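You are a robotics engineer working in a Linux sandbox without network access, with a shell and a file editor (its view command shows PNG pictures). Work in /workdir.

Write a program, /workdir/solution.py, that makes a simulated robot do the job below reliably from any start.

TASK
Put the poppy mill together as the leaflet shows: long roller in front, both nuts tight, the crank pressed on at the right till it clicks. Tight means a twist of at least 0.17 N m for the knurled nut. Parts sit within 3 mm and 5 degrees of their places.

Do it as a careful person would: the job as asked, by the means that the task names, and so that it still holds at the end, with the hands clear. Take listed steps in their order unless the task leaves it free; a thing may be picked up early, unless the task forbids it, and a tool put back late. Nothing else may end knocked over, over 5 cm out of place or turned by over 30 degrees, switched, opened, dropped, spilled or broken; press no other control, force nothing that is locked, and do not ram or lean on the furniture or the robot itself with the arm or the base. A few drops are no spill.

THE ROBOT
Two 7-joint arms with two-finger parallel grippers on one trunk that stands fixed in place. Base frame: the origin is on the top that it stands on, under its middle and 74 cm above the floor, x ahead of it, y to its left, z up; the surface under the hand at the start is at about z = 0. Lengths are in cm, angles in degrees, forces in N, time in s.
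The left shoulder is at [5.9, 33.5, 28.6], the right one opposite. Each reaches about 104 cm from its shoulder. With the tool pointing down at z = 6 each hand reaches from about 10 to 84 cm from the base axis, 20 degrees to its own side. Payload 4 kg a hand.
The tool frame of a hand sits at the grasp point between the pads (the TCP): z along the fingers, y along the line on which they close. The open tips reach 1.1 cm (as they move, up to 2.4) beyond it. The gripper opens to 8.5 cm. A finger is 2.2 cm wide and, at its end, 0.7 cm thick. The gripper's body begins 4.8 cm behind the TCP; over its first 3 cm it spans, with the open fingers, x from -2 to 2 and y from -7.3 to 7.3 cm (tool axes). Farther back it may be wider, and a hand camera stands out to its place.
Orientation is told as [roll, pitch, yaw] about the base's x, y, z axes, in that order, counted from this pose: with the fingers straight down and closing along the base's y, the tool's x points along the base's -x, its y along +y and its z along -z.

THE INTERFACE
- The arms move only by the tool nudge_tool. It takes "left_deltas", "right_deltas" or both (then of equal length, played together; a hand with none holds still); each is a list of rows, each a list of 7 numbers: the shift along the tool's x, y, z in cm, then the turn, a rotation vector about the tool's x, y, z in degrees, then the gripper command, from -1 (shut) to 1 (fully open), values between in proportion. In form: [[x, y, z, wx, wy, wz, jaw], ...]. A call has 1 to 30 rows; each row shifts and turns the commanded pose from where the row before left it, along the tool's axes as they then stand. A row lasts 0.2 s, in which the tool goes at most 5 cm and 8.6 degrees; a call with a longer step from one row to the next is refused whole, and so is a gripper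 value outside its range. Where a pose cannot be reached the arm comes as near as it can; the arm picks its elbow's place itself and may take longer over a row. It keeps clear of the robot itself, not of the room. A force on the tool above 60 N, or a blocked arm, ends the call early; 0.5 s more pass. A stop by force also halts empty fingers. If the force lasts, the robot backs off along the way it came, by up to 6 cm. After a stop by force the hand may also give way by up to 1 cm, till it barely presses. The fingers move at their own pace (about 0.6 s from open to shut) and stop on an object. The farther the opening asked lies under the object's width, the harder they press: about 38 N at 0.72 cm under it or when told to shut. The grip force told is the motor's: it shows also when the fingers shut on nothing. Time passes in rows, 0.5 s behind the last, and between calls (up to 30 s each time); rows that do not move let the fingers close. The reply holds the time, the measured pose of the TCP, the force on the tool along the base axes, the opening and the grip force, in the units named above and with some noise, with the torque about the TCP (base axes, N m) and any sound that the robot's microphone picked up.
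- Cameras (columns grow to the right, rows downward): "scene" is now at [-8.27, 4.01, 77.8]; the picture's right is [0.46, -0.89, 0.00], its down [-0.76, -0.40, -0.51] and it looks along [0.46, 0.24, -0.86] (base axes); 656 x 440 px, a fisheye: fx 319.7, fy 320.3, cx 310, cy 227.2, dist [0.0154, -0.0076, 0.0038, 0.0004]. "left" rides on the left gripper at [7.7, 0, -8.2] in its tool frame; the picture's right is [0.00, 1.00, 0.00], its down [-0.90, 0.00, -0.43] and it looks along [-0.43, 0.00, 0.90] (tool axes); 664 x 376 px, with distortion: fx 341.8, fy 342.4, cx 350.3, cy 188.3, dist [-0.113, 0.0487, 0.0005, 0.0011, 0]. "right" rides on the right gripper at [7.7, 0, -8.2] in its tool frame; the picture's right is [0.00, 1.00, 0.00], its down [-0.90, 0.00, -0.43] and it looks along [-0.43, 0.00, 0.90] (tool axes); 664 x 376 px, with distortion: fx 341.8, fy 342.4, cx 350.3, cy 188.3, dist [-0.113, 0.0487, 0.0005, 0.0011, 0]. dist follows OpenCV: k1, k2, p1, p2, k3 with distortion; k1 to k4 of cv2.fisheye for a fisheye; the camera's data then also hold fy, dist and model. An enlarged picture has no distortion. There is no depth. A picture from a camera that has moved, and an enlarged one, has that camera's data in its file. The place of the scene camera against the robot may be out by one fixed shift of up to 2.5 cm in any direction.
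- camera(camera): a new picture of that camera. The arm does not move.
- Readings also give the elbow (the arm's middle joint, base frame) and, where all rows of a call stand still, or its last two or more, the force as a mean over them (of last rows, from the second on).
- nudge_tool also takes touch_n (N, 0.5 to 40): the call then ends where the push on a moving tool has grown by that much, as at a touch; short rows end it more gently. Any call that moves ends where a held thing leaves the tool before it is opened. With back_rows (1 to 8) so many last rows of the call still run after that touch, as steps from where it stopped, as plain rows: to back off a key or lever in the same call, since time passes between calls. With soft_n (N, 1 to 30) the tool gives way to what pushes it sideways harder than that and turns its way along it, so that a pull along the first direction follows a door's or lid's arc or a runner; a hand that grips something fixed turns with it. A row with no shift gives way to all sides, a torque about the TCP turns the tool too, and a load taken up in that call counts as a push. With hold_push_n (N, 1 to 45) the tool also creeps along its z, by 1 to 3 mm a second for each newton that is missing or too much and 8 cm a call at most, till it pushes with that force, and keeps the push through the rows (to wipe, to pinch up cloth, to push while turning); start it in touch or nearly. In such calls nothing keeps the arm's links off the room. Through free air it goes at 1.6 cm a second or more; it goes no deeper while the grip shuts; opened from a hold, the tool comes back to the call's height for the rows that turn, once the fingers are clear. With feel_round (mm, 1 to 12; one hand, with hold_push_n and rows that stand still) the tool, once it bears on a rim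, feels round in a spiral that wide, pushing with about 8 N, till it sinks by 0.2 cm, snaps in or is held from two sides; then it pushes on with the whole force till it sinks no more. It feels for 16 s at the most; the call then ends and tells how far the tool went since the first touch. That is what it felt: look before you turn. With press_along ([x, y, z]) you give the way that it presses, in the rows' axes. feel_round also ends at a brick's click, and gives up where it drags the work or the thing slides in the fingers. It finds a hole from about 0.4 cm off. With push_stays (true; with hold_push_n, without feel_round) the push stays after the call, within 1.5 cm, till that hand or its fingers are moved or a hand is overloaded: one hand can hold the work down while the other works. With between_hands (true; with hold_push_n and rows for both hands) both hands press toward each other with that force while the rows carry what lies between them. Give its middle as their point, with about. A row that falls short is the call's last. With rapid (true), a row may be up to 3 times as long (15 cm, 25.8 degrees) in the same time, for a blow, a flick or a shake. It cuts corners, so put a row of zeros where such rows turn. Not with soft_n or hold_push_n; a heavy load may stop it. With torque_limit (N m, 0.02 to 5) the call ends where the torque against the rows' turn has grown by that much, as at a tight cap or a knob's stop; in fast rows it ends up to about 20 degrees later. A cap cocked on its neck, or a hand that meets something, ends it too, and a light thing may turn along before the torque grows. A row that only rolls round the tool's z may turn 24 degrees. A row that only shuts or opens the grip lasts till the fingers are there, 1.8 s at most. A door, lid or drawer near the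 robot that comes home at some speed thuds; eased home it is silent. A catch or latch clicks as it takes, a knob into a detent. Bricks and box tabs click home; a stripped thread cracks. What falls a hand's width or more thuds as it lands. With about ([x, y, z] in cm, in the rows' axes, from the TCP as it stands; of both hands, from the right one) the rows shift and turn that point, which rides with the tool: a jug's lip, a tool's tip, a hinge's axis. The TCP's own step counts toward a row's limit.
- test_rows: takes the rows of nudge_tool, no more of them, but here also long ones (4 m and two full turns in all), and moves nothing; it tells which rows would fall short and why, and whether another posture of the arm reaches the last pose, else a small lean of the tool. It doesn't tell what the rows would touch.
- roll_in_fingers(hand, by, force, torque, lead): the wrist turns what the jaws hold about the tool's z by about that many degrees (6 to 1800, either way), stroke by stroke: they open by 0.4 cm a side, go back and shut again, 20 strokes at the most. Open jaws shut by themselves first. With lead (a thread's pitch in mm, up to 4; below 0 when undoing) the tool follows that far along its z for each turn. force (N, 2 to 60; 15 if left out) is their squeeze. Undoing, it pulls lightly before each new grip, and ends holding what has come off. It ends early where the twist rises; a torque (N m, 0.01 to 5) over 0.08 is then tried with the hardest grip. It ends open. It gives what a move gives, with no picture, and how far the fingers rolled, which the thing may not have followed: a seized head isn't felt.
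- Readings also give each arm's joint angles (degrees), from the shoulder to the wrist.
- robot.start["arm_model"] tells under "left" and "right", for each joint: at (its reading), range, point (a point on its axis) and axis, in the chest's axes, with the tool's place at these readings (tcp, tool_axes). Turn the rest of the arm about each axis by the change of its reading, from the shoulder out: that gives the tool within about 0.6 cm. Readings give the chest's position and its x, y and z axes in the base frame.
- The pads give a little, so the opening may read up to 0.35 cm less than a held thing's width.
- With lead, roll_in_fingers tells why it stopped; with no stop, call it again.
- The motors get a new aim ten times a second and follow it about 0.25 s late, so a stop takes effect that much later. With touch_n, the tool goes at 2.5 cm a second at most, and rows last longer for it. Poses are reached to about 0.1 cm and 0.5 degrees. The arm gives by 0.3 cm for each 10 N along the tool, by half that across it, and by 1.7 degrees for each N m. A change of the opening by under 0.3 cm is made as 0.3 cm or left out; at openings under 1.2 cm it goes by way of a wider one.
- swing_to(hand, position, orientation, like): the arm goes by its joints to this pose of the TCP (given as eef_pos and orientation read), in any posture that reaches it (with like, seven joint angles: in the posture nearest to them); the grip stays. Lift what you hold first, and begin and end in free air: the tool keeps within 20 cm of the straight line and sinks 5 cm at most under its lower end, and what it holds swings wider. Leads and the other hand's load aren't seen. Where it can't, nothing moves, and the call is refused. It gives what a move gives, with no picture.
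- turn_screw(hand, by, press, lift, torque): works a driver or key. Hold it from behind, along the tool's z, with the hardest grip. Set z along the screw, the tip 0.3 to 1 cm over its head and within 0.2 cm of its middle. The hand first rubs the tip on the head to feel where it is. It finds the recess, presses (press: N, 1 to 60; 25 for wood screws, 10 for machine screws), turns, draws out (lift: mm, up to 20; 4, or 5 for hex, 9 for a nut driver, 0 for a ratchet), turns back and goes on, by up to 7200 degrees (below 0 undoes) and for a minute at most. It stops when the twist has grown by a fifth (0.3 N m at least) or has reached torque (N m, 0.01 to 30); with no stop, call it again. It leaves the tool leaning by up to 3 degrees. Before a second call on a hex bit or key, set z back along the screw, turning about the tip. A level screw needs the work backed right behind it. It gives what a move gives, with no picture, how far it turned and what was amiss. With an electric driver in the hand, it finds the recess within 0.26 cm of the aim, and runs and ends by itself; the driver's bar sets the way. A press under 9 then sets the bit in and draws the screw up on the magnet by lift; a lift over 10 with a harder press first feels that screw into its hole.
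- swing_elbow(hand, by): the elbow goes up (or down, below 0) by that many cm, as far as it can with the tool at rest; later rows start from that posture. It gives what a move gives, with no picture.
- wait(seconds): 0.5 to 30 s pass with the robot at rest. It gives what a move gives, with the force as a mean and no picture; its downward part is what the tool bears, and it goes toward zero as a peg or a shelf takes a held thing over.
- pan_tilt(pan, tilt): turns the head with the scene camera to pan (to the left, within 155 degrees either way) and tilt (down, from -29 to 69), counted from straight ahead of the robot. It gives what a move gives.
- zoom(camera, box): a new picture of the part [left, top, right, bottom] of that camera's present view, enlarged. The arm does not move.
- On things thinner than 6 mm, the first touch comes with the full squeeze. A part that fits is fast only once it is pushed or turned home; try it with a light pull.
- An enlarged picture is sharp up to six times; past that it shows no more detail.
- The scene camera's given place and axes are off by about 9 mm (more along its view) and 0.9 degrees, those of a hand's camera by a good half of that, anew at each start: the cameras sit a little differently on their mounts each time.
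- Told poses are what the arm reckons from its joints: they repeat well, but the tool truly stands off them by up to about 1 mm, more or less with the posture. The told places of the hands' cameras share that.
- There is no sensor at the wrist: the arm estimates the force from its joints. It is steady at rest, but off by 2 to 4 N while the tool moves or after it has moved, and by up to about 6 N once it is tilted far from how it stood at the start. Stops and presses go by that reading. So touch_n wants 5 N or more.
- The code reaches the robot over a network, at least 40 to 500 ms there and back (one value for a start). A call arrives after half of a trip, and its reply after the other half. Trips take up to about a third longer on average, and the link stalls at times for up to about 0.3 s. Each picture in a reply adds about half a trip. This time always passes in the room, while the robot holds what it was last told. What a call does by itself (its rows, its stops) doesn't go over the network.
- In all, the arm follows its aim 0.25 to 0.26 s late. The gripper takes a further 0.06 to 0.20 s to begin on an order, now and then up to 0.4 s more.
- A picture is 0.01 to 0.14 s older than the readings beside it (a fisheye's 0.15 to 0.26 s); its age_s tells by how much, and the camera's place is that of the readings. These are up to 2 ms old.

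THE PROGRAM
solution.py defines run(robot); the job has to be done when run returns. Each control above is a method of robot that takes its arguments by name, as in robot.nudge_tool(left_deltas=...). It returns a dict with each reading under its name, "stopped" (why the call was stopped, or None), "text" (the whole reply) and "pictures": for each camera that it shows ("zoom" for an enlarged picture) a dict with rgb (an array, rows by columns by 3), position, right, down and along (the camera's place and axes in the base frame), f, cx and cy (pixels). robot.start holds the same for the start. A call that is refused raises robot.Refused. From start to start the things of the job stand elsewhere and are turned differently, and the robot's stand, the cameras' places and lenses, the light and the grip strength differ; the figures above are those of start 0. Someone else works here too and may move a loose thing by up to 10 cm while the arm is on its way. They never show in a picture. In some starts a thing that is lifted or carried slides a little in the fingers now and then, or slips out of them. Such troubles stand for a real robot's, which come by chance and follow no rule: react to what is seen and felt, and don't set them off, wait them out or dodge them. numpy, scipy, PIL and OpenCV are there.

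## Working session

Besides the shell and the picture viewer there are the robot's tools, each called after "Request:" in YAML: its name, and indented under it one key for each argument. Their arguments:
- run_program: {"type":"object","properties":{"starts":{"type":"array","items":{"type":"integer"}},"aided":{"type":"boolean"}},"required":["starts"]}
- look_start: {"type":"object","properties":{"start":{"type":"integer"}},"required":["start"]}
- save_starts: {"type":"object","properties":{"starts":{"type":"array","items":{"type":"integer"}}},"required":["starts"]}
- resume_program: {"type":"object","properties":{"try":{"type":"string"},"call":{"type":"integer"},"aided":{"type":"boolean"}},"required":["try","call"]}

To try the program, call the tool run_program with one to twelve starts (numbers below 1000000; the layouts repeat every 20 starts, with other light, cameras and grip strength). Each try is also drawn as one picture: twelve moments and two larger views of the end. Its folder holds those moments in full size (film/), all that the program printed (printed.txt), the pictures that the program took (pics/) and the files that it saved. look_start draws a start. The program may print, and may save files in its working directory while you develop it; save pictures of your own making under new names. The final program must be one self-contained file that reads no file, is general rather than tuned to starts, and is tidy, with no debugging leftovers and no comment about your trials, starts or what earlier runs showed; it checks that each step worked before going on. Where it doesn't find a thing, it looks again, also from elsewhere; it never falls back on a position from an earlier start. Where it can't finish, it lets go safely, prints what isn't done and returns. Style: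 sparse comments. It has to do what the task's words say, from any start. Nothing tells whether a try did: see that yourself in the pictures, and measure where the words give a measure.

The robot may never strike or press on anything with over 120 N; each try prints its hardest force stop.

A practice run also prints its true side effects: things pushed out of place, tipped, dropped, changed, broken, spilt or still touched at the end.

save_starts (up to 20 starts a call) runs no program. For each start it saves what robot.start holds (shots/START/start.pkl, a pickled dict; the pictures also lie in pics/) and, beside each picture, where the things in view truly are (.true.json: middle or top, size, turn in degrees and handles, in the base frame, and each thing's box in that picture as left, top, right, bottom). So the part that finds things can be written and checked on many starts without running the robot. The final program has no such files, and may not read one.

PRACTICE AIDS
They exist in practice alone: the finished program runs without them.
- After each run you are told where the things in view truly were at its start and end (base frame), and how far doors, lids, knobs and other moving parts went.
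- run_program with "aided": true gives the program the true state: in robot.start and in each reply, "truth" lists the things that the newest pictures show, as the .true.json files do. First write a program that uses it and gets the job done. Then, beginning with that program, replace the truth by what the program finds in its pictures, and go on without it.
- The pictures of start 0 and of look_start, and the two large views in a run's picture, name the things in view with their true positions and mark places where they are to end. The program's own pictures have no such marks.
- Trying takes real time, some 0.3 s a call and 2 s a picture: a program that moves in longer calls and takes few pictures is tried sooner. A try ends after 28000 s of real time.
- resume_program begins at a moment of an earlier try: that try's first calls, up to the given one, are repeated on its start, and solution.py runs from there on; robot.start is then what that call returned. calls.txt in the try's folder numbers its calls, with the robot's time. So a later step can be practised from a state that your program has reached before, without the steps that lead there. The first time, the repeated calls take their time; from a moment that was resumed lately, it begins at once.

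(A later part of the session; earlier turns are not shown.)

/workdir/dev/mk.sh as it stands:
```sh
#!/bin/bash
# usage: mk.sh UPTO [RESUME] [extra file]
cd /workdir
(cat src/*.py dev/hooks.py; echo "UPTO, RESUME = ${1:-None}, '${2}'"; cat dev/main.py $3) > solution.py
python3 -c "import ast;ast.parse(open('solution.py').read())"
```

```bash
cd /workdir; cat src/g_job.py src/h_run.py
```

```text
# ---------------------------------------------------------------- the leaflet's steps

def scuttle_ways():
    return [Way(lift / 8 + (15 - start) / 2, [at(x, 0, FLOOR + z) for x, z in (
        (-start, lift), (-2, lift), (-2, 0.25), (SCUTTLE_X, 0.25), (SCUTTLE_X, 0))])
        for lift in (0.8, 2.2, 3.7) for start in (15, 13.5)]


def crank_pose(swing, y=CRANK_SEAT):
    return at(-SLOT_X, -y, AXLE_Z) @ rot_y(90 + swing) @ rot_x(90)


def crank_ways():
    return [Way(abs(swing) / 60, [crank_pose(swing, AXLE_END + 1.2), crank_pose(swing)]) for swing in range(-90, 91, 15)]


def lowering(title, names, place, height, short_by=(0,), anchor="body"):
    return Step(title, names, anchor, place, lowered(place, height, short_by))


Step = collections.namedtuple("Step", "title names anchor place ways")
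SIDES = (("left", STUD_Y), ("right", -STUD_Y))
STEPS = [
    Step("scuttle", ["scuttle"], "body", at(SCUTTLE_X, 0, FLOOR), scuttle_ways()),
    lowering("long roller", ["long roller"], at(-SLOT_X, 0, AXLE_Z), 5.2),
    lowering("short roller", ["short roller"], at(SLOT_X, 0, AXLE_Z), 5.2, (0, 0.3, 0.6, 1, 1.5, 2, 2.6)),
    *[lowering(f"{side} keeper", ["keeper 1", "keeper 2"], at(0, y, KEEPER_Z), 3) for side, y in SIDES],
    *[Step(f"{side} nut", ["nut 1", "nut 2"], "body", at(0, y, NUT_Z), lowered(at(0, y, STUD_TOP - 0.1), 1.2))
      for side, y in SIDES],
    Step("crank", ["crank"], "body", crank_pose(0), crank_ways()),
    lowering("hopper", ["hopper"], at(z=LEDGE_Z), 4.5),
    lowering("cover", ["cover"], at(z=HOPPER_TOP - COVER_LIP), 4, anchor="hopper"),
]


def misplacement(name, T, place):
    """By how many cm and degrees a part is off its place; a round one may have any turn about its axis."""
    off = inv(place) @ T
    if "roller" in name or "nut" in name or name == "crank":
        k = 1 if "roller" in name else 2
        along = abs(off[k, k]) if name == "short roller" else off[k, k]
        return np.linalg.norm(off[:3, 3]), np.degrees(np.arccos(np.clip(along, -1, 1)))
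    return np.linalg.norm(off[:3, 3]), min(apart(S, off)[1] for S in PARTS[name].alike)


def in_place(name, T, place):
    distance, angle = misplacement(name, T, place)
    return distance < 0.27 and angle < 4.5


class Job(Handler):
    clicked = False

    def persist(self, title, action, tries):
        """Tries an action, each time with the hands free, till it tells that it has worked."""
        for _ in range(tries):
            try:
                self.free_hands()
                if action():
                    return
            except (Trouble, self.robot.Refused) as trouble:
                print(f"{title}: {trouble}")
        raise Trouble(f"no success with the {title}")

    def fit(self, step):
        self.persist(step.title, lambda: self.attempt(step), 20)

    def stand_clear(self):
        for arm in self.arms:
            self.park(arm)
        return True

    def finish(self):
        """Leaves the hands empty and clear of the work; as a last resort, sets a part down right where it is."""
        try:
            self.persist("last moves", self.stand_clear, 4)
        except Trouble:
            for arm in self.arms:
                with contextlib.suppress(Trouble, self.robot.Refused):
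                    if arm.held:
                        arm.feel(shifted(arm.T, -arm.T[2, 3] * Z), 6)
                        self.let_go(arm)

    def attempt(self, step):
        """Fits a part, or else does what has to come first; tells whether it is in place."""
        if self.missing():
            self.find_again()
        anchor = self.places[step.anchor]
        names = sorted((name for name in step.names if name in self.places and name not in self.fitted),
                       key=lambda name: apart(self.places[name], anchor @ step.place)[0])
        if not names:
            raise Trouble("the part is nowhere to be seen")
        name, found = names[0], inv(anchor) @ self.places[names[0]]
        distance, angle = misplacement(name, found, step.place)
        if "nut" in name and distance < 0.9 and angle < 6:
            plan = self.choose(name, lowered(self.places[name], 0), True)
            if plan is None or not self.take(plan, lift=False):
                return False
            found = self.tighten(plan.arm, name, step.place)
        elif not in_place(name, found, step.place) or name == "crank" and not self.clicked:
            ways, upright = [Way(way.cost, [anchor @ T for T in way.poses]) for way in step.ways], "nut" in name
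            plan = next(filter(None, (self.choose(name, ways, upright) for name in names)), None)
            if plan is None:
                self.make_way(name, ways, upright)
                return False
            if not self.take(plan):
                return False
            name = plan.name
            found = self.put_in(step, name, plan.arm, [inv(anchor) @ T for T in plan.poses])
        if not in_place(name, found, step.place) and (arm := self.look_at(middle_of(name, self.places[name]), 27, self.arms)):
            found = self.check(arm, name, step.anchor, [self.places[name]])
        if not in_place(name, found, step.place):
            raise Trouble("the {} sits {:.1f} cm and {:.0f} degrees off its place".format(name, *misplacement(name, found, step.place)))
        if name == "crank" and not self.clicked:
            raise Trouble("the crank hasn't clicked")
        self.fitted.append(name)
        return True

    def aim(self, step, arm, poses):
        """Brings the held part to the start of its way in; tells the tool's poses along that way."""
        anchor = self.places[step.anchor]
        self.move(arm, anchor @ poses[0] @ inv(arm.hold))
        view = self.sight(arm, [(anchor @ poses[1])[:3, 3] + 2.5 * np.r_[np.eye(3), -np.eye(3)]])
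        anchor = self.locate(arm, view, step.anchor)
        tools = [anchor @ T @ inv(arm.hold) for T in poses]
        room = self.room(None)
        if min(room.hand_gap(T, arm.opening) for T in through(tools)) < 0.02 or not arm.can_follow(through(tools)):
            arm.failed.append(tools[0])
            raise Trouble(f"the {arm.held} has slid in the fingers and has to be taken anew")
        arm.go(tools[0])
        return tools

    def put_in(self, step, name, arm, poses):
        """Takes the held part along its way in and lets go; tells where it then is against the anchor."""
        insert = self.start_nut if "nut" in name else self.press_on if name == "crank" else self.slide_in
        for _ in range(3):
            tools = self.aim(step, arm, poses)
            arm.way_out, self.leads[name] = tools[:1], [self.places[step.anchor] @ poses[-1]]
            if insert(arm, tools):
                break
            self.back_out(arm)
        else:
            arm.failed.append(tools[0])
            raise Trouble(f"the {name} doesn't go home")
        if "nut" in name:
            return self.tighten(arm, name, step.place)
        self.let_go(arm)
        if name == "crank":
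            self.robot.wait(seconds=4)
            swings = [self.places["body"] @ crank_pose(swing) for swing in range(-90, 91, 10)]
            if not self.clicked:
                self.check(arm, name, "body", swings)
                self.push_home(arm)
            return self.check(arm, name, "body", swings)
        lands = shifted(poses[-1], Z * (step.place[2, 3] - poses[-1][2, 3]))
        return self.check(arm, name, step.anchor, [self.places[step.anchor] @ lands])

    def slide_in(self, arm, tools):
        for T in tools[1:-1]:
            if arm.feel(T) > 0.3:
                return False
            arm.way_out.append(T)
        return arm.feel(shifted(tools[-1], -0.1 * Z)) < 0.3

    def start_nut(self, arm, tools):
        """Sets the nut on the stud's end; tells whether it sits there squarely."""
        if np.linalg.norm(arm.hold[:2, 3]) > 0.4 or tilt_of(arm.hold) > 4.5:
            raise Trouble("the nut sits askew in the fingers")
        aimed, short = tools[-1] @ arm.hold, arm.feel(shifted(tools[-1], -0.6 * Z), 6, 0.1)
        self.sight(arm)
        off, angle = misplacement("nut", arm.T @ arm.hold, shifted(aimed, (short - 0.6) * Z))
        return 0.3 < short < 0.9 and off < 0.17 and angle < 3

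    def tighten(self, arm, name, place):
        """Runs the nut down, looking after every two turns how far it has come."""
        body, self.places[name], arm.held = self.places["body"], arm.T @ arm.hold, None
        arm.way_out = [shifted(arm.T, 4 * Z)]
        arm.roll(240, TIGHT)
        torque, stops = TIGHT, 0
        for _ in range(9):
            found = self.check(arm, name, "body", [self.places[name]])
            left = found[2, 3] - NUT_Z
            if stops == 2 or not in_place(name, shifted(found, -left * Z), place):
                break
            grasp = apply(self.places[name], (0, 0, 0.35 + tip_reach(2.45)))
            arm.go(at(*grasp) @ rot_z(turn_of(arm.T @ inv(DOWN))[2]) @ DOWN)
            if arm.roll(120 if stops else np.clip(360 * left / PITCH, 360, 720), torque):
                stops += 1
            elif left < 0.05:
                torque = max(0.2, torque - 0.03)
        self.withdraw(arm)
        if stops < 2:
            raise Trouble("the nut doesn't come tight")
        return found

    def press_on(self, arm, tools):
        way = unit(tools[-1][:3, 3] - tools[0][:3, 3])
        if arm.feel(shifted(tools[-1], 0.3 * way), 8, 0.1) > 1.1:
            return False
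        self.clicked = arm.press(way, (14, 19, 24))
        arm.hold = inv(arm.T) @ tools[-1] @ arm.hold
        return True

    def push_home(self, arm):
        """Pushes on the crank's hub with the shut fingers."""
        way, T = self.places["body"][:3, 1], arm.T.copy()
        x, _, z = way @ T[:3, :3]
        T[:3, 3] = apply(self.places["crank"], (0, 0, 2.19)) - T[:3, :3] @ [1.1 * x, 0, tip_reach(SHUT) - 0.8 * (1 - z)]
        arm.set_jaws(SHUT)
        self.move(arm, shifted(T, -1.5 * way))
        arm.way_out = [arm.T]
        if abs(arm.feel(shifted(T, 0.7 * way), 8, 0.1) - 0.7) < 0.6:
            self.clicked = arm.press(way, (20, 26, 32, 38, 44))
        self.back_out(arm)
        self.withdraw(arm)


def run(robot):
    job = Job(robot)
    try:
        job.persist("survey", job.survey, 3)
        for step in STEPS:
            job.fit(step)
    except Trouble as trouble:
        print(f"Stopped: {trouble}.")
    finally:
        job.finish()
    left = [step.title for step in STEPS[len(job.fitted):]]
    print(f"Not fitted: {', '.join(left)}." if left else "The poppy mill is put together.")
```

```bash
cd /workdir; dev/mk.sh None; cat dev/hooks.py dev/main.py; du -sh runs; df -h /workdir | tail -1
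```

```text
# ================= development hooks
import pickle, time, os
np.set_printoptions(precision=2, suppress=True, linewidth=200)
class Counting:
    def __init__(s, robot, n=0): s._r, s.n, s.start, s.Refused, s.clock = robot, n, robot.start, robot.Refused, 0; s.last=None
    def __getattr__(s, k):
        f = getattr(s._r, k)
        def call(**kw):
            s.n += 1
            r = f(**kw)
            s.clock = r.get('clock', s.clock); s.last = r
            if 'truth' in r: s.truth = r['truth']
            if k == 'test_rows' and any('fall short' in q for q in r): LOG.append((s.n, k, {}, r['text']))
            if k not in ('zoom', 'camera', 'test_rows'):
                LOG.append((s.n, k, {a: b for a, b in kw.items() if 'deltas' not in a}, r['text']))
                st = r.get('stopped') or ''
                if st and 'as much as was asked' not in st and 'torque asked' not in st or r.get('heard'): say('   >', k, st[:110], r.get('heard'))
            return r
        return call
LOG, VIEWS, ROBOT = [], [], [None]
import builtins
def say(*a):
    with open('say.txt', 'a') as f: builtins.print(f'[{ROBOT[0].n} {ROBOT[0].clock:.0f}s]', *a, file=f)
def print(*a):
    say('PRINT', *a); builtins.print(f'[{ROBOT[0].n}]', *a, flush=True)
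def six(T): return np.r_[T[:3, 3], turn_of(T)]
def overlay(view, objs, hiders=()):
    im = np.ascontiguousarray(view.rgb[:, :, ::-1]).copy()
    for k, (sh, T) in enumerate(objs):
        P, _ = view.edge_spots(sh, T, list(hiders), sh.radius / 40)
        for u in view.project(apply(T, P)): im[int(round(u[1])), int(round(u[0]))] = (255, 255, 0)
    return im if view.tool is None else np.ascontiguousarray(im[::-1, ::-1])
_match = match
def match(view, shape, T, others):
    r = _match(view, shape, T, others)
    name = ([n for n, k in KINDS.items() if k.shape is shape] + ['stub'])[0]
    import inspect as _i
    who = _i.stack()[1].function
    if who not in ('find', 'settle', 'find_again'):
        if name == 'crank' and who == 'check' and r[0] < 0.4: return r
        say('  match', who, name, np.round(r[:2], 2))
        if view.tool is not None:
            cv2.imwrite(f'o{ROBOT[0].n:03d}_{name.replace(" ", "_")}.jpg', overlay(view, [(shape, T)], others))
    return r
_find = find
def find(view, kind, lies, area, others, spread=ON_TABLE):
    r = _find(view, kind, lies, area, others, spread)
    name = [n for n, k in KINDS.items() if k is kind][0]
    say('  find', view.camera.name, name, round(r[0], 2), None if r[1] is None else six(r[1]))
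    if r[1] is not None and view.tool is not None: cv2.imwrite(f'o{ROBOT[0].n:03d}_find_{name.replace(" ", "_")}.jpg', overlay(view, [(kind.shape, r[1])], others))
    return r
_picture = Arm.picture
def picture(self, points=None):
    v = _picture(self, points)
    VIEWS.append(dict(n=ROBOT[0].n, rgb=cv2.imencode('.png', v.rgb)[1], f=v.f, centre=v.centre, told=v.told, tool=v.tool, fix=self.camera.fix.T.copy(), side=self.side, opening=self.opening, table=v.table, held=self.held, hold=self.hold, places=dict(JOB[0].places)))
    return v
Arm.picture = picture
JOB = [None]
_head = Bench.head_view
def head_view(self):
    v = _head(self)
    VIEWS.append(dict(n=ROBOT[0].n, rgb=cv2.imencode('.png', v.rgb)[1], f=v.f, centre=v.centre, told=v.told, tool=None, fix=self.head.fix.T.copy(), side='scene', table=v.table, places=dict(self.places), arms=[(a.T, a.elbow, a.opening) for a in self.arms]))
    return v
Bench.head_view = head_view
_look_round = Bench.look_round
def look_round(self, point, *skip):
    self._looks = _look_round(self, point, *skip); say('  looks', len(self._looks), 'at', point)
    return self._looks
Bench.look_round = look_round
_cand = Bench.candidates
def candidates(self, looks, name, point, fallen):
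    t0 = time.process_time(); r = _cand(self, looks, name, point, fallen); top = sorted(r, key=lambda f: -f[0])
    shown = []
    for f in top:
        if len(shown) < 3 and all(max(apart(f[3], g[3])) > 8 for g in shown): shown.append(f); say('  cand', name, fallen, np.round(f[:3], 2), six(f[3]), f'{time.process_time() - t0:.1f}s')
    if top: cv2.imwrite(f'o{ROBOT[0].n:03d}_seek{int(fallen)}.jpg', np.hstack([overlay(v, [(PARTS[name].shape, top[0][3])], h) for v, h in looks]))
    return r
Bench.candidates = candidates
def finish_logs():
    with open('log.txt', 'w') as f:
        for n, k, kw, t in LOG: f.write(f'--- {n} {k} {kw}\n{t}\n')
    import resource; say('MEM', resource.getrusage(resource.RUSAGE_SELF).ru_maxrss >> 10, 'CPU', round(time.process_time()))
    pickle.dump(VIEWS, open('views.pkl', 'wb'))


def _wrap(cls, name, before=None, after=None):
    f = getattr(cls, name)
    def g(self, *a, **k):
        t0 = time.process_time()
        if before: before(self, *a, **k)
        r = f(self, *a, **k)
        if after: after(self, r, time.process_time() - t0, *a, **k)
        return r
    setattr(cls, name, g)
def _plan(self, p, dt, name, *a, **k):
    if 'here' in k: return
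    name = p.name if p else name
    if p is None: say('choose', name, 'NONE', k, f'{dt:.1f}s'); return
    A, B = self.places[name] @ p.grip if name in self.places else p.arm.T, p.poses[-1] @ p.grip
    say('choose', name, p.arm.side, 'w', p.width, 'open', p.opening, 'pick', A[:3, 3], f'tilt {tilt_of(A):.0f} roll {p.arm.posture(A)[2]:.0f} play {p.arm.posture(A)[3]:.0f}',
        'put', B[:3, 3], f'tilt {tilt_of(B):.0f} roll {p.arm.posture(B)[2]:.0f} play {p.arm.posture(B)[3]:.0f}', f'{dt:.1f}s')
_wrap(Planner, 'choose', after=_plan)
_wrap(Arm, 'feel', after=lambda s, r, dt, T, *a, **k: say('  feel short', round(r, 2), 'err', six(inv(T) @ s.T), 'F', ROBOT[0].last[s.side + '_ft_force']))
_wrap(Arm, 'set_jaws', after=lambda s, r, dt, o: say('  jaws', o, s.opening, 'F', ROBOT[0].last[s.side + '_ft_force']))
_wrap(Handler, 'sight', before=lambda s, arm, *a: setattr(s, '_h', arm.hold), after=lambda s, r, dt, arm, *a: say('  sight hold', (arm.hold - s._h)[:3, 3], turn_of(arm.hold @ inv(s._h))))
_wrap(Handler, 'locate', after=lambda s, r, dt, arm, view, anchor: (match(view, PARTS[anchor].shape, r, s.hiders(arm, anchor)), say('  anchor', six(inv(s.places[anchor]) @ r))))
_wrap(Handler, 'check', after=lambda s, r, dt, arm, name, *a: say('CHECK', name, six(r)))
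_wrap(Handler, 'make_way', before=lambda s, name, *a: say('MAKE WAY', name))
_wrap(Job, 'attempt', before=lambda s, step: snapshot(s))
_wrap(Job, 'slide_in', after=lambda s, r, dt, arm, t: r or print('caught', arm.held))
_wrap(Arm, 'straighten', before=lambda s: setattr(s, '_e', s.joints), after=lambda s, r, dt: s._e is s.joints or say('  straighten', s.side, s._e, s.joints))
_wrap(Bench, 'find_again', before=lambda s: say('FIND AGAIN'))
_wrap(Arm, 'roll', after=lambda s, r, dt, by, tq: say('  roll', round(by), tq, r, ROBOT[0].last.get('fingers rolled'), 'z', s.T[2, 3]))
_wrap(Arm, 'press', before=lambda s, *a: setattr(s, '_t', s.T), after=lambda s, r, dt, way, f: print('PRESS', r, LOG[-2][2]['hold_push_n'], np.round(LOG[-2][2]['press_along'], 1), 'went', round(way @ (s.T - s._t)[:3, 3], 2)))
_wrap(Bench, 'inspect', before=lambda s, arm, n: setattr(s, '_p', s.places[n]), after=lambda s, r, dt, arm, n: say('  inspect', n, six(s.places[n]), 'moved', np.round(apart(s._p, s.places[n]), 2)))
_wrap(Bench, 'travel', after=lambda s, r, dt, arm, goal: say('  travel', arm.side, r, goal[:3, 3], 'err', six(inv(goal) @ arm.T), 'elbow off', round(float(np.linalg.norm(arm.elbow - arm.posture(arm.T)[0]))), [round(v) for v in ROBOT[0].last.get(arm.side + '_joint angles', [])[:3]], f'{dt:.1f}s'))
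def snapshot(job):
    arms = [{k: v for k, v in a.__dict__.items() if k != 'robot'} for a in job.arms]
    flat = lambda c: dict(T=c.fix.T, table=c.table)
    for a in arms: a['camera'] = flat(a['camera'])
    d = {k: v for k, v in job.__dict__.items() if k not in ('robot', 'arms', 'head', 'trunk') and k[0] != '_'}
    pickle.dump((d, arms, flat(job.head)), open(f'state{ROBOT[0].n}.pkl', 'wb'))
def restore(robot, path):
    d, arms, head = pickle.load(open(path, 'rb'))
    start0 = pickle.load(open(os.path.dirname(path) + '/start.pkl', 'rb'))
    now, robot.start = robot.start, start0
    job = Job(robot); job.__dict__.update(d); pickle.dump(start0, open('start.pkl', 'wb'))
    job.head.fix.T, job.head.table = head['T'], head['table']
    for a, s in zip(job.arms, arms):
        c = s.pop('camera'); a.__dict__.update(s); a.camera.fix.T, a.camera.table = c['T'], c['table']
    return job
_run = run
def run(robot):
    ROBOT[0] = robot = Counting(robot, int(RESUME.split('state')[-1][:-4]) if RESUME else 0)
    try:
        if RESUME:
            job = JOB[0] = restore(robot, '/workdir/runs/' + RESUME)
            try:
                for step in STEPS[len(job.fitted):UPTO]: job.fit(step)
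                print('END')
            except Trouble as e: print('TROUBLE', e)
            job.finish()
        else:
            pickle.dump(dict(robot.start), open('start.pkl', 'wb'))
            del STEPS[len(STEPS) if UPTO is None else UPTO:]
            _run(robot)
        snapshot(JOB[0])
    finally: finish_logs()
_wrap(Job, '__init__', before=lambda s, r: JOB.__setitem__(0, s))
_wrap(Job, 'fit', before=lambda s, step: say('==== STEP', step.title))
_wrap(Handler, 'lay_down', before=lambda s, p: print('LAY', p.name, p.poses[-1][:2, 3].round(), [k for k, L in enumerate(PARTS[p.name].on_table) if np.allclose(L[2], p.way.poses[-1][2])]))
_wrap(Arm, 'raise_elbow', before=lambda s: setattr(s, '_e', s.joints), after=lambda s, r, dt: r and say('  raise elbow', s.side, s._e, s.joints))
_mis = misplacement
def misplacement(name, T, place):
    r = _mis(name, T, place)
    if name == 'nut': say('  NUT SET', (inv(place) @ T)[:3, 3], np.round(r, 2))
    return r
3.3G	runs
/dev/vda        252G  5.1G   77G   7% /
```

Request:
run_program:
  starts: [214,215,216,217,218,219,230]

```text
start 214: the program ran to its end; ended at 914 s after 312 calls; force stops 0; side effects: none; picture: runs/032_start214/film.png
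truly, at the start (base frame, cm): meal scuttle middle [17.5, 17.1, 2.5], turned -80.0 degrees; long roller middle [25.6, -26.5, 2.8], turned 32.0 degrees; short roller middle [18.7, -29.2, 2.8], turned 32.0 degrees; axle keeper middle [25.2, -11.5, 1.6], turned 76.0 degrees; axle keeper middle [30.8, 23.2, 1.6], turned -36.0 degrees; seed hopper middle [49.5, 8.0, 4.3], turned 49.0 degrees; hopper cover middle [40.8, -34.5, 1.8], turned -2.0 degrees; knurled nut middle [31.8, 14.2, 0.8], turned -105.0 degrees; knurled nut middle [40.5, 28.6, 0.8], turned -79.0 degrees; mill crank middle [25.1, -42.2, 1.1], turned 91.0 degrees; leaflet middle [62.7, -29.3, 13.3], turned -85.0 degrees; roller rest middle [21.8, -27.2, 1.6], turned -58.0 degrees
truly, at the end (base frame, cm): meal scuttle middle [38.3, -10.0, 3.7], turned -90.0 degrees; long roller middle [37.9, -11.3, 9.6], turned -180.0 degrees; short roller middle [41.7, -10.1, 9.6], turned 0.0 degrees; axle keeper middle [39.9, -4.3, 11.8], turned 90.0 degrees; axle keeper middle [39.7, -15.7, 11.8], turned -90.0 degrees; seed hopper middle [39.9, -10.0, 15.9], turned 90.0 degrees; hopper cover middle [40.0, -10.0, 21.2], turned 90.0 degrees; knurled nut middle [39.8, -4.3, 14.2], turned -134.0 degrees; knurled nut middle [39.8, -15.7, 14.2], turned -123.0 degrees; mill crank middle [37.9, -20.2, 6.3], turned 2.0 degrees
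[265] PRESS True 24 [-1.   0.   0.2] went 0.22
[312] The poppy mill is put together.

start 215: the program ran to its end; ended at 946 s after 359 calls; force stops 0; side effects: none; picture: runs/032_start215/film.png
truly, at the start (base frame, cm): meal scuttle middle [16.0, 5.1, 2.5], turned 155.0 degrees; long roller middle [21.4, -23.0, 2.8], turned -13.0 degrees; short roller middle [14.7, -20.0, 2.8], turned -13.0 degrees; axle keeper middle [29.4, 33.1, 1.6], turned -170.0 degrees; axle keeper middle [16.4, 32.9, 1.6], turned 100.0 degrees; seed hopper middle [16.9, 23.6, 4.3], turned 81.0 degrees; hopper cover middle [36.7, -29.4, 1.8], turned -77.0 degrees; knurled nut middle [26.4, 18.3, 0.8], turned 179.0 degrees; knurled nut middle [34.8, 31.2, 0.8], turned 47.0 degrees; mill crank middle [16.5, -36.3, 2.9], turned 178.0 degrees; leaflet middle [56.4, -26.6, 13.3], turned -92.0 degrees; roller rest middle [18.3, -20.8, 1.6], turned -103.0 degrees
truly, at the end (base frame, cm): meal scuttle middle [28.3, 0.1, 3.7], turned -90.0 degrees; long roller middle [27.9, -1.3, 9.6], turned 0.0 degrees; short roller middle [31.6, -0.1, 9.6], turned 0.0 degrees; axle keeper middle [29.8, 5.7, 11.8], turned 90.0 degrees; axle keeper middle [29.9, -5.7, 11.8], turned -90.0 degrees; seed hopper middle [29.9, -0.1, 15.9], turned 90.0 degrees; hopper cover middle [30.0, -0.1, 21.2], turned -90.0 degrees; knurled nut middle [29.8, 5.7, 14.2], turned 163.0 degrees; knurled nut middle [29.8, -5.7, 14.2], turned 7.0 degrees; mill crank middle [28.0, -10.2, 6.3], turned 0.0 degrees
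[153] LAY hopper [12. 14.] [0]
[173] LAY keeper 2 [48. 26.] [0]
[302] PRESS False 24 [ 0.5 -0.   0.9] went 0.42
[313] PRESS True 26 [ 0.5 -0.   0.9] went 0.16
[359] The poppy mill is put together.

start 216: the program ran to its end; ended at 1410 s after 606 calls; force stops 0; side effects: none; picture: runs/032_start216/film.png
truly, at the start (base frame, cm): meal scuttle middle [15.5, 1.7, 2.5], turned 135.0 degrees; long roller middle [24.3, -21.1, 2.8], turned -35.0 degrees; short roller middle [19.2, -15.8, 2.8], turned -35.0 degrees; axle keeper middle [16.3, 15.1, 1.6], turned 97.0 degrees; axle keeper middle [32.6, 39.0, 1.6], turned -15.0 degrees; seed hopper middle [23.2, 29.4, 4.3], turned -88.0 degrees; hopper cover middle [41.2, -25.8, 1.8], turned -75.0 degrees; knurled nut middle [38.2, 20.1, 0.8], turned -177.0 degrees; knurled nut middle [22.1, 38.0, 0.8], turned 167.0 degrees; mill crank middle [24.8, -35.0, 1.1], turned 11.0 degrees; roller rest middle [22.2, -17.9, 1.6], turned -125.0 degrees; leaflet middle [61.4, -29.2, 13.3], turned -89.0 degrees
truly, at the end (base frame, cm): meal scuttle middle [33.3, 0.0, 3.7], turned -90.0 degrees; long roller middle [32.9, -1.3, 9.6], turned -180.0 degrees; short roller middle [36.7, 0.0, 9.6], turned -180.0 degrees; axle keeper middle [34.7, 5.7, 11.8], turned 90.0 degrees; axle keeper middle [34.9, -5.7, 11.8], turned -90.0 degrees; seed hopper middle [34.8, -0.1, 15.9], turned -90.0 degrees; hopper cover middle [34.9, -0.1, 21.2], turned -90.0 degrees; knurled nut middle [34.8, 5.7, 14.2], turned 155.0 degrees; knurled nut middle [34.8, -5.7, 14.2], turned 168.0 degrees; mill crank middle [33.0, -10.2, 6.3], turned 1.0 degrees
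[72] caught scuttle
[79] caught scuttle
[86] caught scuttle
[87] scuttle: the scuttle doesn't go home
[87] LAY scuttle [ 38. -51.] [0]
[113] caught scuttle
[120] caught scuttle
[127] caught scuttle
[128] scuttle: the scuttle doesn't go home
[128] LAY scuttle [ 37. -51.] [0]
[149] scuttle: the scuttle slipped out of the fingers
[181] LAY scuttle [51. 35.] [0]
[354] right nut: the nut 2 slipped out of the fingers
[355] right nut: the right arm was held up: stopped in row 1 (right hand): the held thing left the tool; the commanded pose is now the measured one
[383] LAY nut 2 [48. 43.] [1]
[405] LAY nut 2 [48. 42.] [0]
[472] PRESS True 19 [-1.  0. -0.] went 0.13
[490] hopper: the hopper slipped out of the fingers
[518] LAY hopper [50. 24.] [1]
[527] hopper: the hopper isn't where it was
[566] caught hopper
[594] caught cover
[606] The poppy mill is put together.

start 217: the program ran to its end; ended at 873 s after 339 calls; force stops 0; side effects: none; picture: runs/032_start217/film.png
truly, at the start (base frame, cm): meal scuttle middle [34.6, 4.8, 2.5], turned 98.0 degrees; long roller middle [41.0, -28.7, 2.8], turned 22.0 degrees; short roller middle [33.8, -30.0, 2.8], turned 22.0 degrees; axle keeper middle [42.7, 23.3, 1.6], turned 156.0 degrees; axle keeper middle [31.9, 25.3, 1.6], turned 99.0 degrees; seed hopper middle [19.4, -8.2, 4.3], turned -99.0 degrees; hopper cover middle [58.4, -2.9, 1.8], turned 105.0 degrees; knurled nut middle [34.1, 17.5, 0.8], turned -118.0 degrees; knurled nut middle [31.3, 33.4, 0.8], turned 89.0 degrees; mill crank middle [24.1, -43.6, 1.1], turned -3.0 degrees; roller rest middle [37.2, -28.7, 1.6], turned -68.0 degrees
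truly, at the end (base frame, cm): meal scuttle middle [38.2, -10.1, 3.7], turned -90.0 degrees; long roller middle [37.9, -11.5, 9.6], turned 180.0 degrees; short roller middle [41.6, -10.1, 9.6], turned 180.0 degrees; axle keeper middle [39.7, -4.3, 11.8], turned 90.0 degrees; axle keeper middle [39.7, -15.7, 11.8], turned 90.0 degrees; seed hopper middle [39.8, -10.1, 15.9], turned -90.0 degrees; hopper cover middle [39.7, -10.1, 21.2], turned 90.0 degrees; knurled nut middle [39.8, -4.3, 14.2], turned -135.0 degrees; knurled nut middle [39.8, -15.7, 14.2], turned 45.0 degrees; mill crank middle [39.8, -20.4, 6.9], turned 0.0 degrees
[58] LAY hopper [52. 40.] [0]
[84] caught scuttle
[280] PRESS True 19 [-0.9  0.   0.5] went 0.12
[305] caught hopper
[339] The poppy mill is put together.

start 218: the program ran to its end; ended at 1046 s after 386 calls; force stops 0; side effects: none; picture: runs/032_start218/film.png
truly, at the start (base frame, cm): meal scuttle middle [11.1, 13.4, 2.5], turned -96.0 degrees; long roller middle [26.1, -28.7, 2.8], turned 25.0 degrees; short roller middle [19.0, -30.5, 2.8], turned 25.0 degrees; axle keeper middle [30.8, 23.1, 1.6], turned -169.0 degrees; axle keeper middle [32.1, 9.7, 1.6], turned -97.0 degrees; seed hopper middle [46.5, -2.2, 4.3], turned -20.0 degrees; hopper cover middle [10.8, -12.2, 1.8], turned -112.0 degrees; knurled nut middle [25.5, 15.7, 0.8], turned 162.0 degrees; knurled nut middle [24.3, 20.8, 0.8], turned -53.0 degrees; mill crank middle [18.0, -44.6, 1.1], turned -176.0 degrees; leaflet middle [49.6, -40.7, 13.3], turned -87.0 degrees; roller rest middle [22.4, -28.9, 1.6], turned -65.0 degrees
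truly, at the end (base frame, cm): meal scuttle middle [28.3, -10.1, 3.7], turned -90.0 degrees; long roller middle [27.9, -11.3, 9.6], turned -180.0 degrees; short roller middle [31.7, -10.0, 9.6], turned 180.0 degrees; axle keeper middle [29.8, -15.7, 11.8], turned 90.0 degrees; axle keeper middle [29.9, -4.3, 11.8], turned -90.0 degrees; seed hopper middle [29.8, -10.1, 15.9], turned -90.0 degrees; hopper cover middle [29.9, -10.2, 21.2], turned -90.0 degrees; knurled nut middle [29.8, -4.3, 14.2], turned 146.0 degrees; knurled nut middle [29.8, -15.7, 14.2], turned -124.0 degrees; mill crank middle [27.9, -20.2, 6.3], turned 2.0 degrees; leaflet middle [49.6, -40.7, 13.3], turned -87.0 degrees
[74] LAY scuttle [49. 25.] [0]
[250] LAY nut 1 [46. 18.] [0]
[307] LAY crank [43. 21.] [0]
[341] PRESS True 19 [-1.  0. -0.] went 0.11
[386] The poppy mill is put together.

start 219: the program ran to its end; ended at 922 s after 351 calls; force stops 0; side effects: none; picture: runs/032_start219/film.png
truly, at the start (base frame, cm): meal scuttle middle [25.3, 40.1, 2.5], turned 99.0 degrees; long roller middle [15.9, -20.0, 2.8], turned 9.0 degrees; short roller middle [8.6, -19.6, 2.8], turned 9.0 degrees; axle keeper middle [23.3, 6.3, 1.6], turned -149.0 degrees; axle keeper middle [56.9, 11.5, 1.6], turned -172.0 degrees; seed hopper middle [12.4, 15.2, 4.3], turned 83.0 degrees; hopper cover middle [32.4, -23.5, 1.8], turned -22.0 degrees; knurled nut middle [44.3, 13.0, 0.8], turned -54.0 degrees; knurled nut middle [30.5, 16.9, 0.8], turned -58.0 degrees; mill crank middle [18.1, -39.7, 2.9], turned 174.0 degrees
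truly, at the end (base frame, cm): meal scuttle middle [33.3, -5.0, 3.7], turned -90.0 degrees; axle keeper middle [34.9, 0.7, 11.8], turned -90.0 degrees; axle keeper middle [34.9, -10.8, 11.8], turned 90.0 degrees; seed hopper middle [34.8, -5.1, 15.9], turned 90.0 degrees; hopper cover middle [34.8, -5.2, 21.2], turned -89.0 degrees; knurled nut middle [34.8, 0.7, 14.2], turned -66.0 degrees; knurled nut middle [34.8, -10.7, 14.2], turned -97.0 degrees; mill crank middle [33.0, -15.2, 6.3], turned 0.0 degrees
[70] caught scuttle
[86] scuttle: the scuttle sits 0.3 cm and 2 degrees off its place
[301] PRESS True 14 [0.7 0.  0.7] went 0.12
[351] The poppy mill is put together.

start 230: the program ran to its end; ended at 856 s after 334 calls; force stops 0; side effects: none; picture: runs/032_start230/film.png
truly, at the start (base frame, cm): meal scuttle middle [24.0, -2.1, 2.5], turned -98.0 degrees; long roller middle [22.1, -25.6, 2.8], turned -11.0 degrees; short roller middle [15.3, -22.9, 2.8], turned -11.0 degrees; axle keeper middle [25.2, 13.1, 1.6], turned -35.0 degrees; axle keeper middle [33.7, 18.8, 1.6], turned 160.0 degrees; seed hopper middle [56.2, 8.7, 4.3], turned -110.0 degrees; hopper cover middle [37.6, -28.4, 1.8], turned 169.0 degrees; knurled nut middle [39.5, 10.2, 0.8], turned 119.0 degrees; knurled nut middle [27.7, 24.1, 0.8], turned -65.0 degrees; mill crank middle [37.7, -48.0, 2.9], turned -153.0 degrees; roller rest middle [18.9, -23.6, 1.6], turned -101.0 degrees; leaflet middle [64.3, -43.5, 13.3], turned -85.0 degrees
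truly, at the end (base frame, cm): meal scuttle middle [38.3, -10.1, 3.7], turned -90.0 degrees; long roller middle [38.0, -11.3, 9.6], turned 0.0 degrees; axle keeper middle [39.8, -4.3, 11.8], turned -90.0 degrees; axle keeper middle [39.8, -15.8, 11.8], turned 90.0 degrees; seed hopper middle [39.8, -10.1, 15.9], turned -90.0 degrees; hopper cover middle [39.8, -10.1, 21.2], turned -90.0 degrees; knurled nut middle [39.8, -4.3, 14.2], turned 105.0 degrees; knurled nut middle [39.8, -15.7, 14.2], turned -114.0 degrees; mill crank middle [38.0, -20.2, 6.3], turned 1.0 degrees
[148] right keeper: the keeper 1 has slid in the fingers and has to be taken anew
[148] LAY keeper 1 [22.  8.] [0]
[279] PRESS True 19 [-0.3 -0.   1. ] went 0.12
[301] caught hopper
[334] The poppy mill is put together.
```

View /workdir/runs/032_start217/film.png

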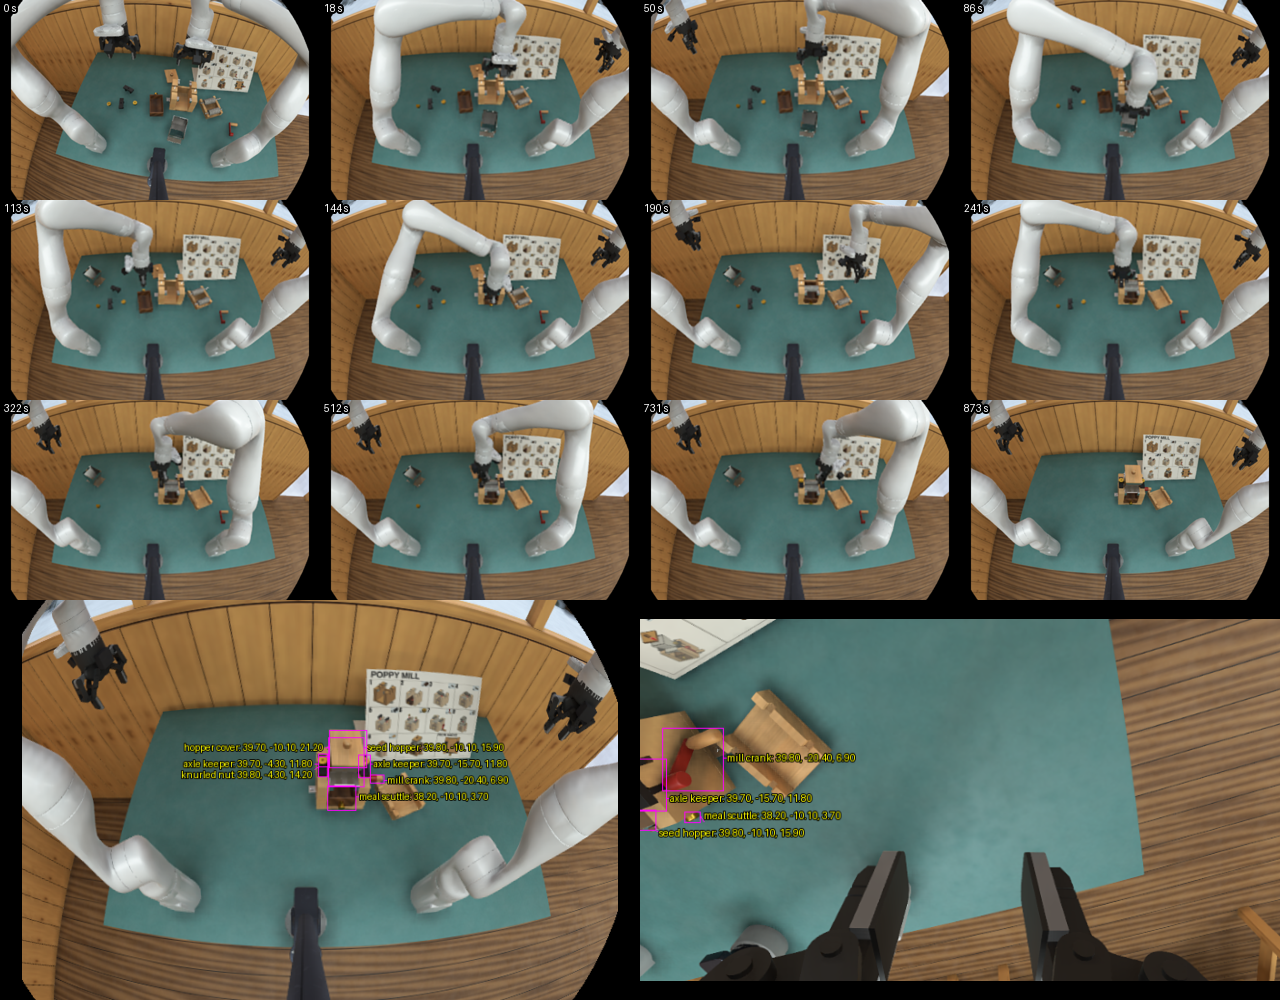

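```bash
cd /workdir; grep -n -A48 "STEP scuttle" runs/032_start216/say.txt | cut -c1-220
```

```text
50:[52 99s] ==== STEP scuttle
51-[52 99s] choose scuttle right w 0.45 open 2.6500000000000004 pick [18.81  4.86  6.46] tilt 0 roll 296 play 25 put [28.69 -0.11  7.66] tilt 0 roll 145 play 27 0.3s
52-[55 107s]   travel left True [32.85 59.86 41.05] err [-0.01  0.02 -0.08  0.2  -0.   -0.01] elbow off 7 [-84, 14, -52] 0.1s
53-[56 111s]   straighten left [-83.5  14.5 -51.9  76.3  11.5  94.5   5. ] [-47.1   9.1  -2.8  77.3   0.9  93.6  16.1]
54-[58 117s]   travel right True [18.81  4.86 14.46] err [-0.04 -0.09 -0.12  0.1  -0.1  -0.18] elbow off 10 [43, 30, -40] 0.0s
55-[59 117s]   match inspect scuttle [0.7  0.99]
56-[59 117s]   inspect scuttle [  14.86    0.85   -0.     -0.22   -0.77 -134.61] moved [0.14 0.68]
57-[62 122s]   feel short -0.04 err [-0.04  0.03  0.04  0.29  0.01  0.19] F [1.4, 0.3, 2.4]
58-[63 123s]   jaws 0.0 0.47 F [1.5, 0.4, 2.3]
59-[68 133s]   travel right True [14.07 -0.16  8.46] err [ 0.06  0.01  0.03 -0.3   0.1  -0.18] elbow off 22 [33, 44, -65] 0.2s
60-[69 133s]   match sight scuttle [0.76 0.66]
61-[69 133s]   sight hold [-0.03 -0.07  0.  ] [-0.33 -0.03 -0.5 ]
62-[69 133s]   match <lambda> body [0. 0.]
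63-[69 133s]   anchor [0. 0. 0. 0. 0. 0.]
64-[72 136s]   feel short 10.86 err [ -0.15 -10.86   0.05   0.47   0.07   0.12] F [0.8, 0.8, -1.2]
65-[72 136s] PRINT caught scuttle
66-[75 139s]   travel right True [14.17 -0.09  8.5 ] err [ 0.02 -0.04 -0.02  0.07  0.17 -0.18] elbow off 22 [33, 44, -64] 0.0s
67-[76 139s]   match sight scuttle [0.78 0.65]
68-[76 139s]   sight hold [-0.01 -0.    0.  ] [-0.07 -0.09  0.02]
69-[76 139s]   match <lambda> body [0. 0.]
70-[76 139s]   anchor [0. 0. 0. 0. 0. 0.]
71-[79 143s]   feel short 10.84 err [ -0.07 -10.84   0.13   0.1    0.08   0.43] F [0.1, 0.4, -0.3]
72-[79 143s] PRINT caught scuttle
73-[82 145s]   travel right True [14.18 -0.09  8.51] err [ 0.05 -0.04 -0.   -0.2   0.08 -0.07] elbow off 21 [33, 43, -63] 0.0s
74-[83 145s]   match sight scuttle [0.78 0.65]
75-[83 145s]   sight hold [-0.    0.01 -0.02] [-0.07 -0.08 -0.01]
76-[83 145s]   match <lambda> body [0. 0.]
77-[83 145s]   anchor [0. 0. 0. 0. 0. 0.]
78-[86 149s]   feel short 10.87 err [ -0.13 -10.87   0.12   0.34   0.     0.03] F [1.2, 0.4, -0.8]
79-[86 149s] PRINT caught scuttle
80-[87 150s] PRINT scuttle: the scuttle doesn't go home
81-[87 150s] choose scuttle right w 0.47 open 0.47 pick [14.18 -0.11  8.54] tilt 0 roll 165 play 22 put [ 38.07 -45.45   6.49] tilt 1 roll 158 play 19 0.2s
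82-[87 150s] PRINT LAY scuttle [ 38. -51.] [0]
83-[91 160s]   travel right True [ 38.07 -45.45   9.49] err [-0.01 -0.04 -0.06  0.04 -0.1   0.01] elbow off 20 [-64, 41, -63] 0.1s
84-[92 160s]   match sight scuttle [0.76 0.65]
85-[92 160s]   sight hold [ 0.01 -0.01  0.03] [0.08 0.1  0.12]
86-[94 164s]   feel short 0.08 err [-0.07 -0.08 -0.08 -0.38  0.    0.12] F [0.0, -0.8, 2.7]
87-[95 165s]   jaws 2.4699999999999998 2.48 F [0.2, -0.8, 2.7]
88-[97 167s]   match inspect scuttle [0.75 0.97]
89-[97 167s]   inspect scuttle [ 37.98 -51.14  -0.01   0.03  -0.58 -90.48] moved [0.12 0.53]
90-[97 167s] choose scuttle right w 0.45 open 2.6500000000000004 pick [ 37.99 -45.33   6.42] tilt 1 roll 160 play 18 put [28.69 -0.11  7.66] tilt 0 roll 145 play 27 0.4s
91-[99 169s]   travel right True [ 37.93 -45.28  14.42] err [-0.02  0.03  0.02  0.25 -0.09  0.02] elbow off 20 [-69, 37, -70] 0.0s
92-[100 169s]   match inspect scuttle [0.77 0.99]
93-[100 169s]   inspect scuttle [ 37.98 -51.14   0.01   0.19  -0.65 -90.48] moved [0.01 0.16]
94-[103 174s]   feel short -0.03 err [-0.11 -0.01  0.03 -0.11  0.07  0.02] F [1.0, 0.3, 1.5]
95-[104 175s]   jaws 0.0 0.47 F [0.5, 0.3, 1.5]
96-[109 186s]   travel right True [14.07 -0.16  8.46] err [-0.07 -0.02  0.07  0.1  -0.1  -0.18] elbow off 21 [34, 43, -62] 0.1s
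97-[110 186s]   match sight scuttle [0.73 0.66]
98-[110 186s]   sight hold [ 0.1  -0.13  0.44] [ 1.16 -0.18 -0.12]
```

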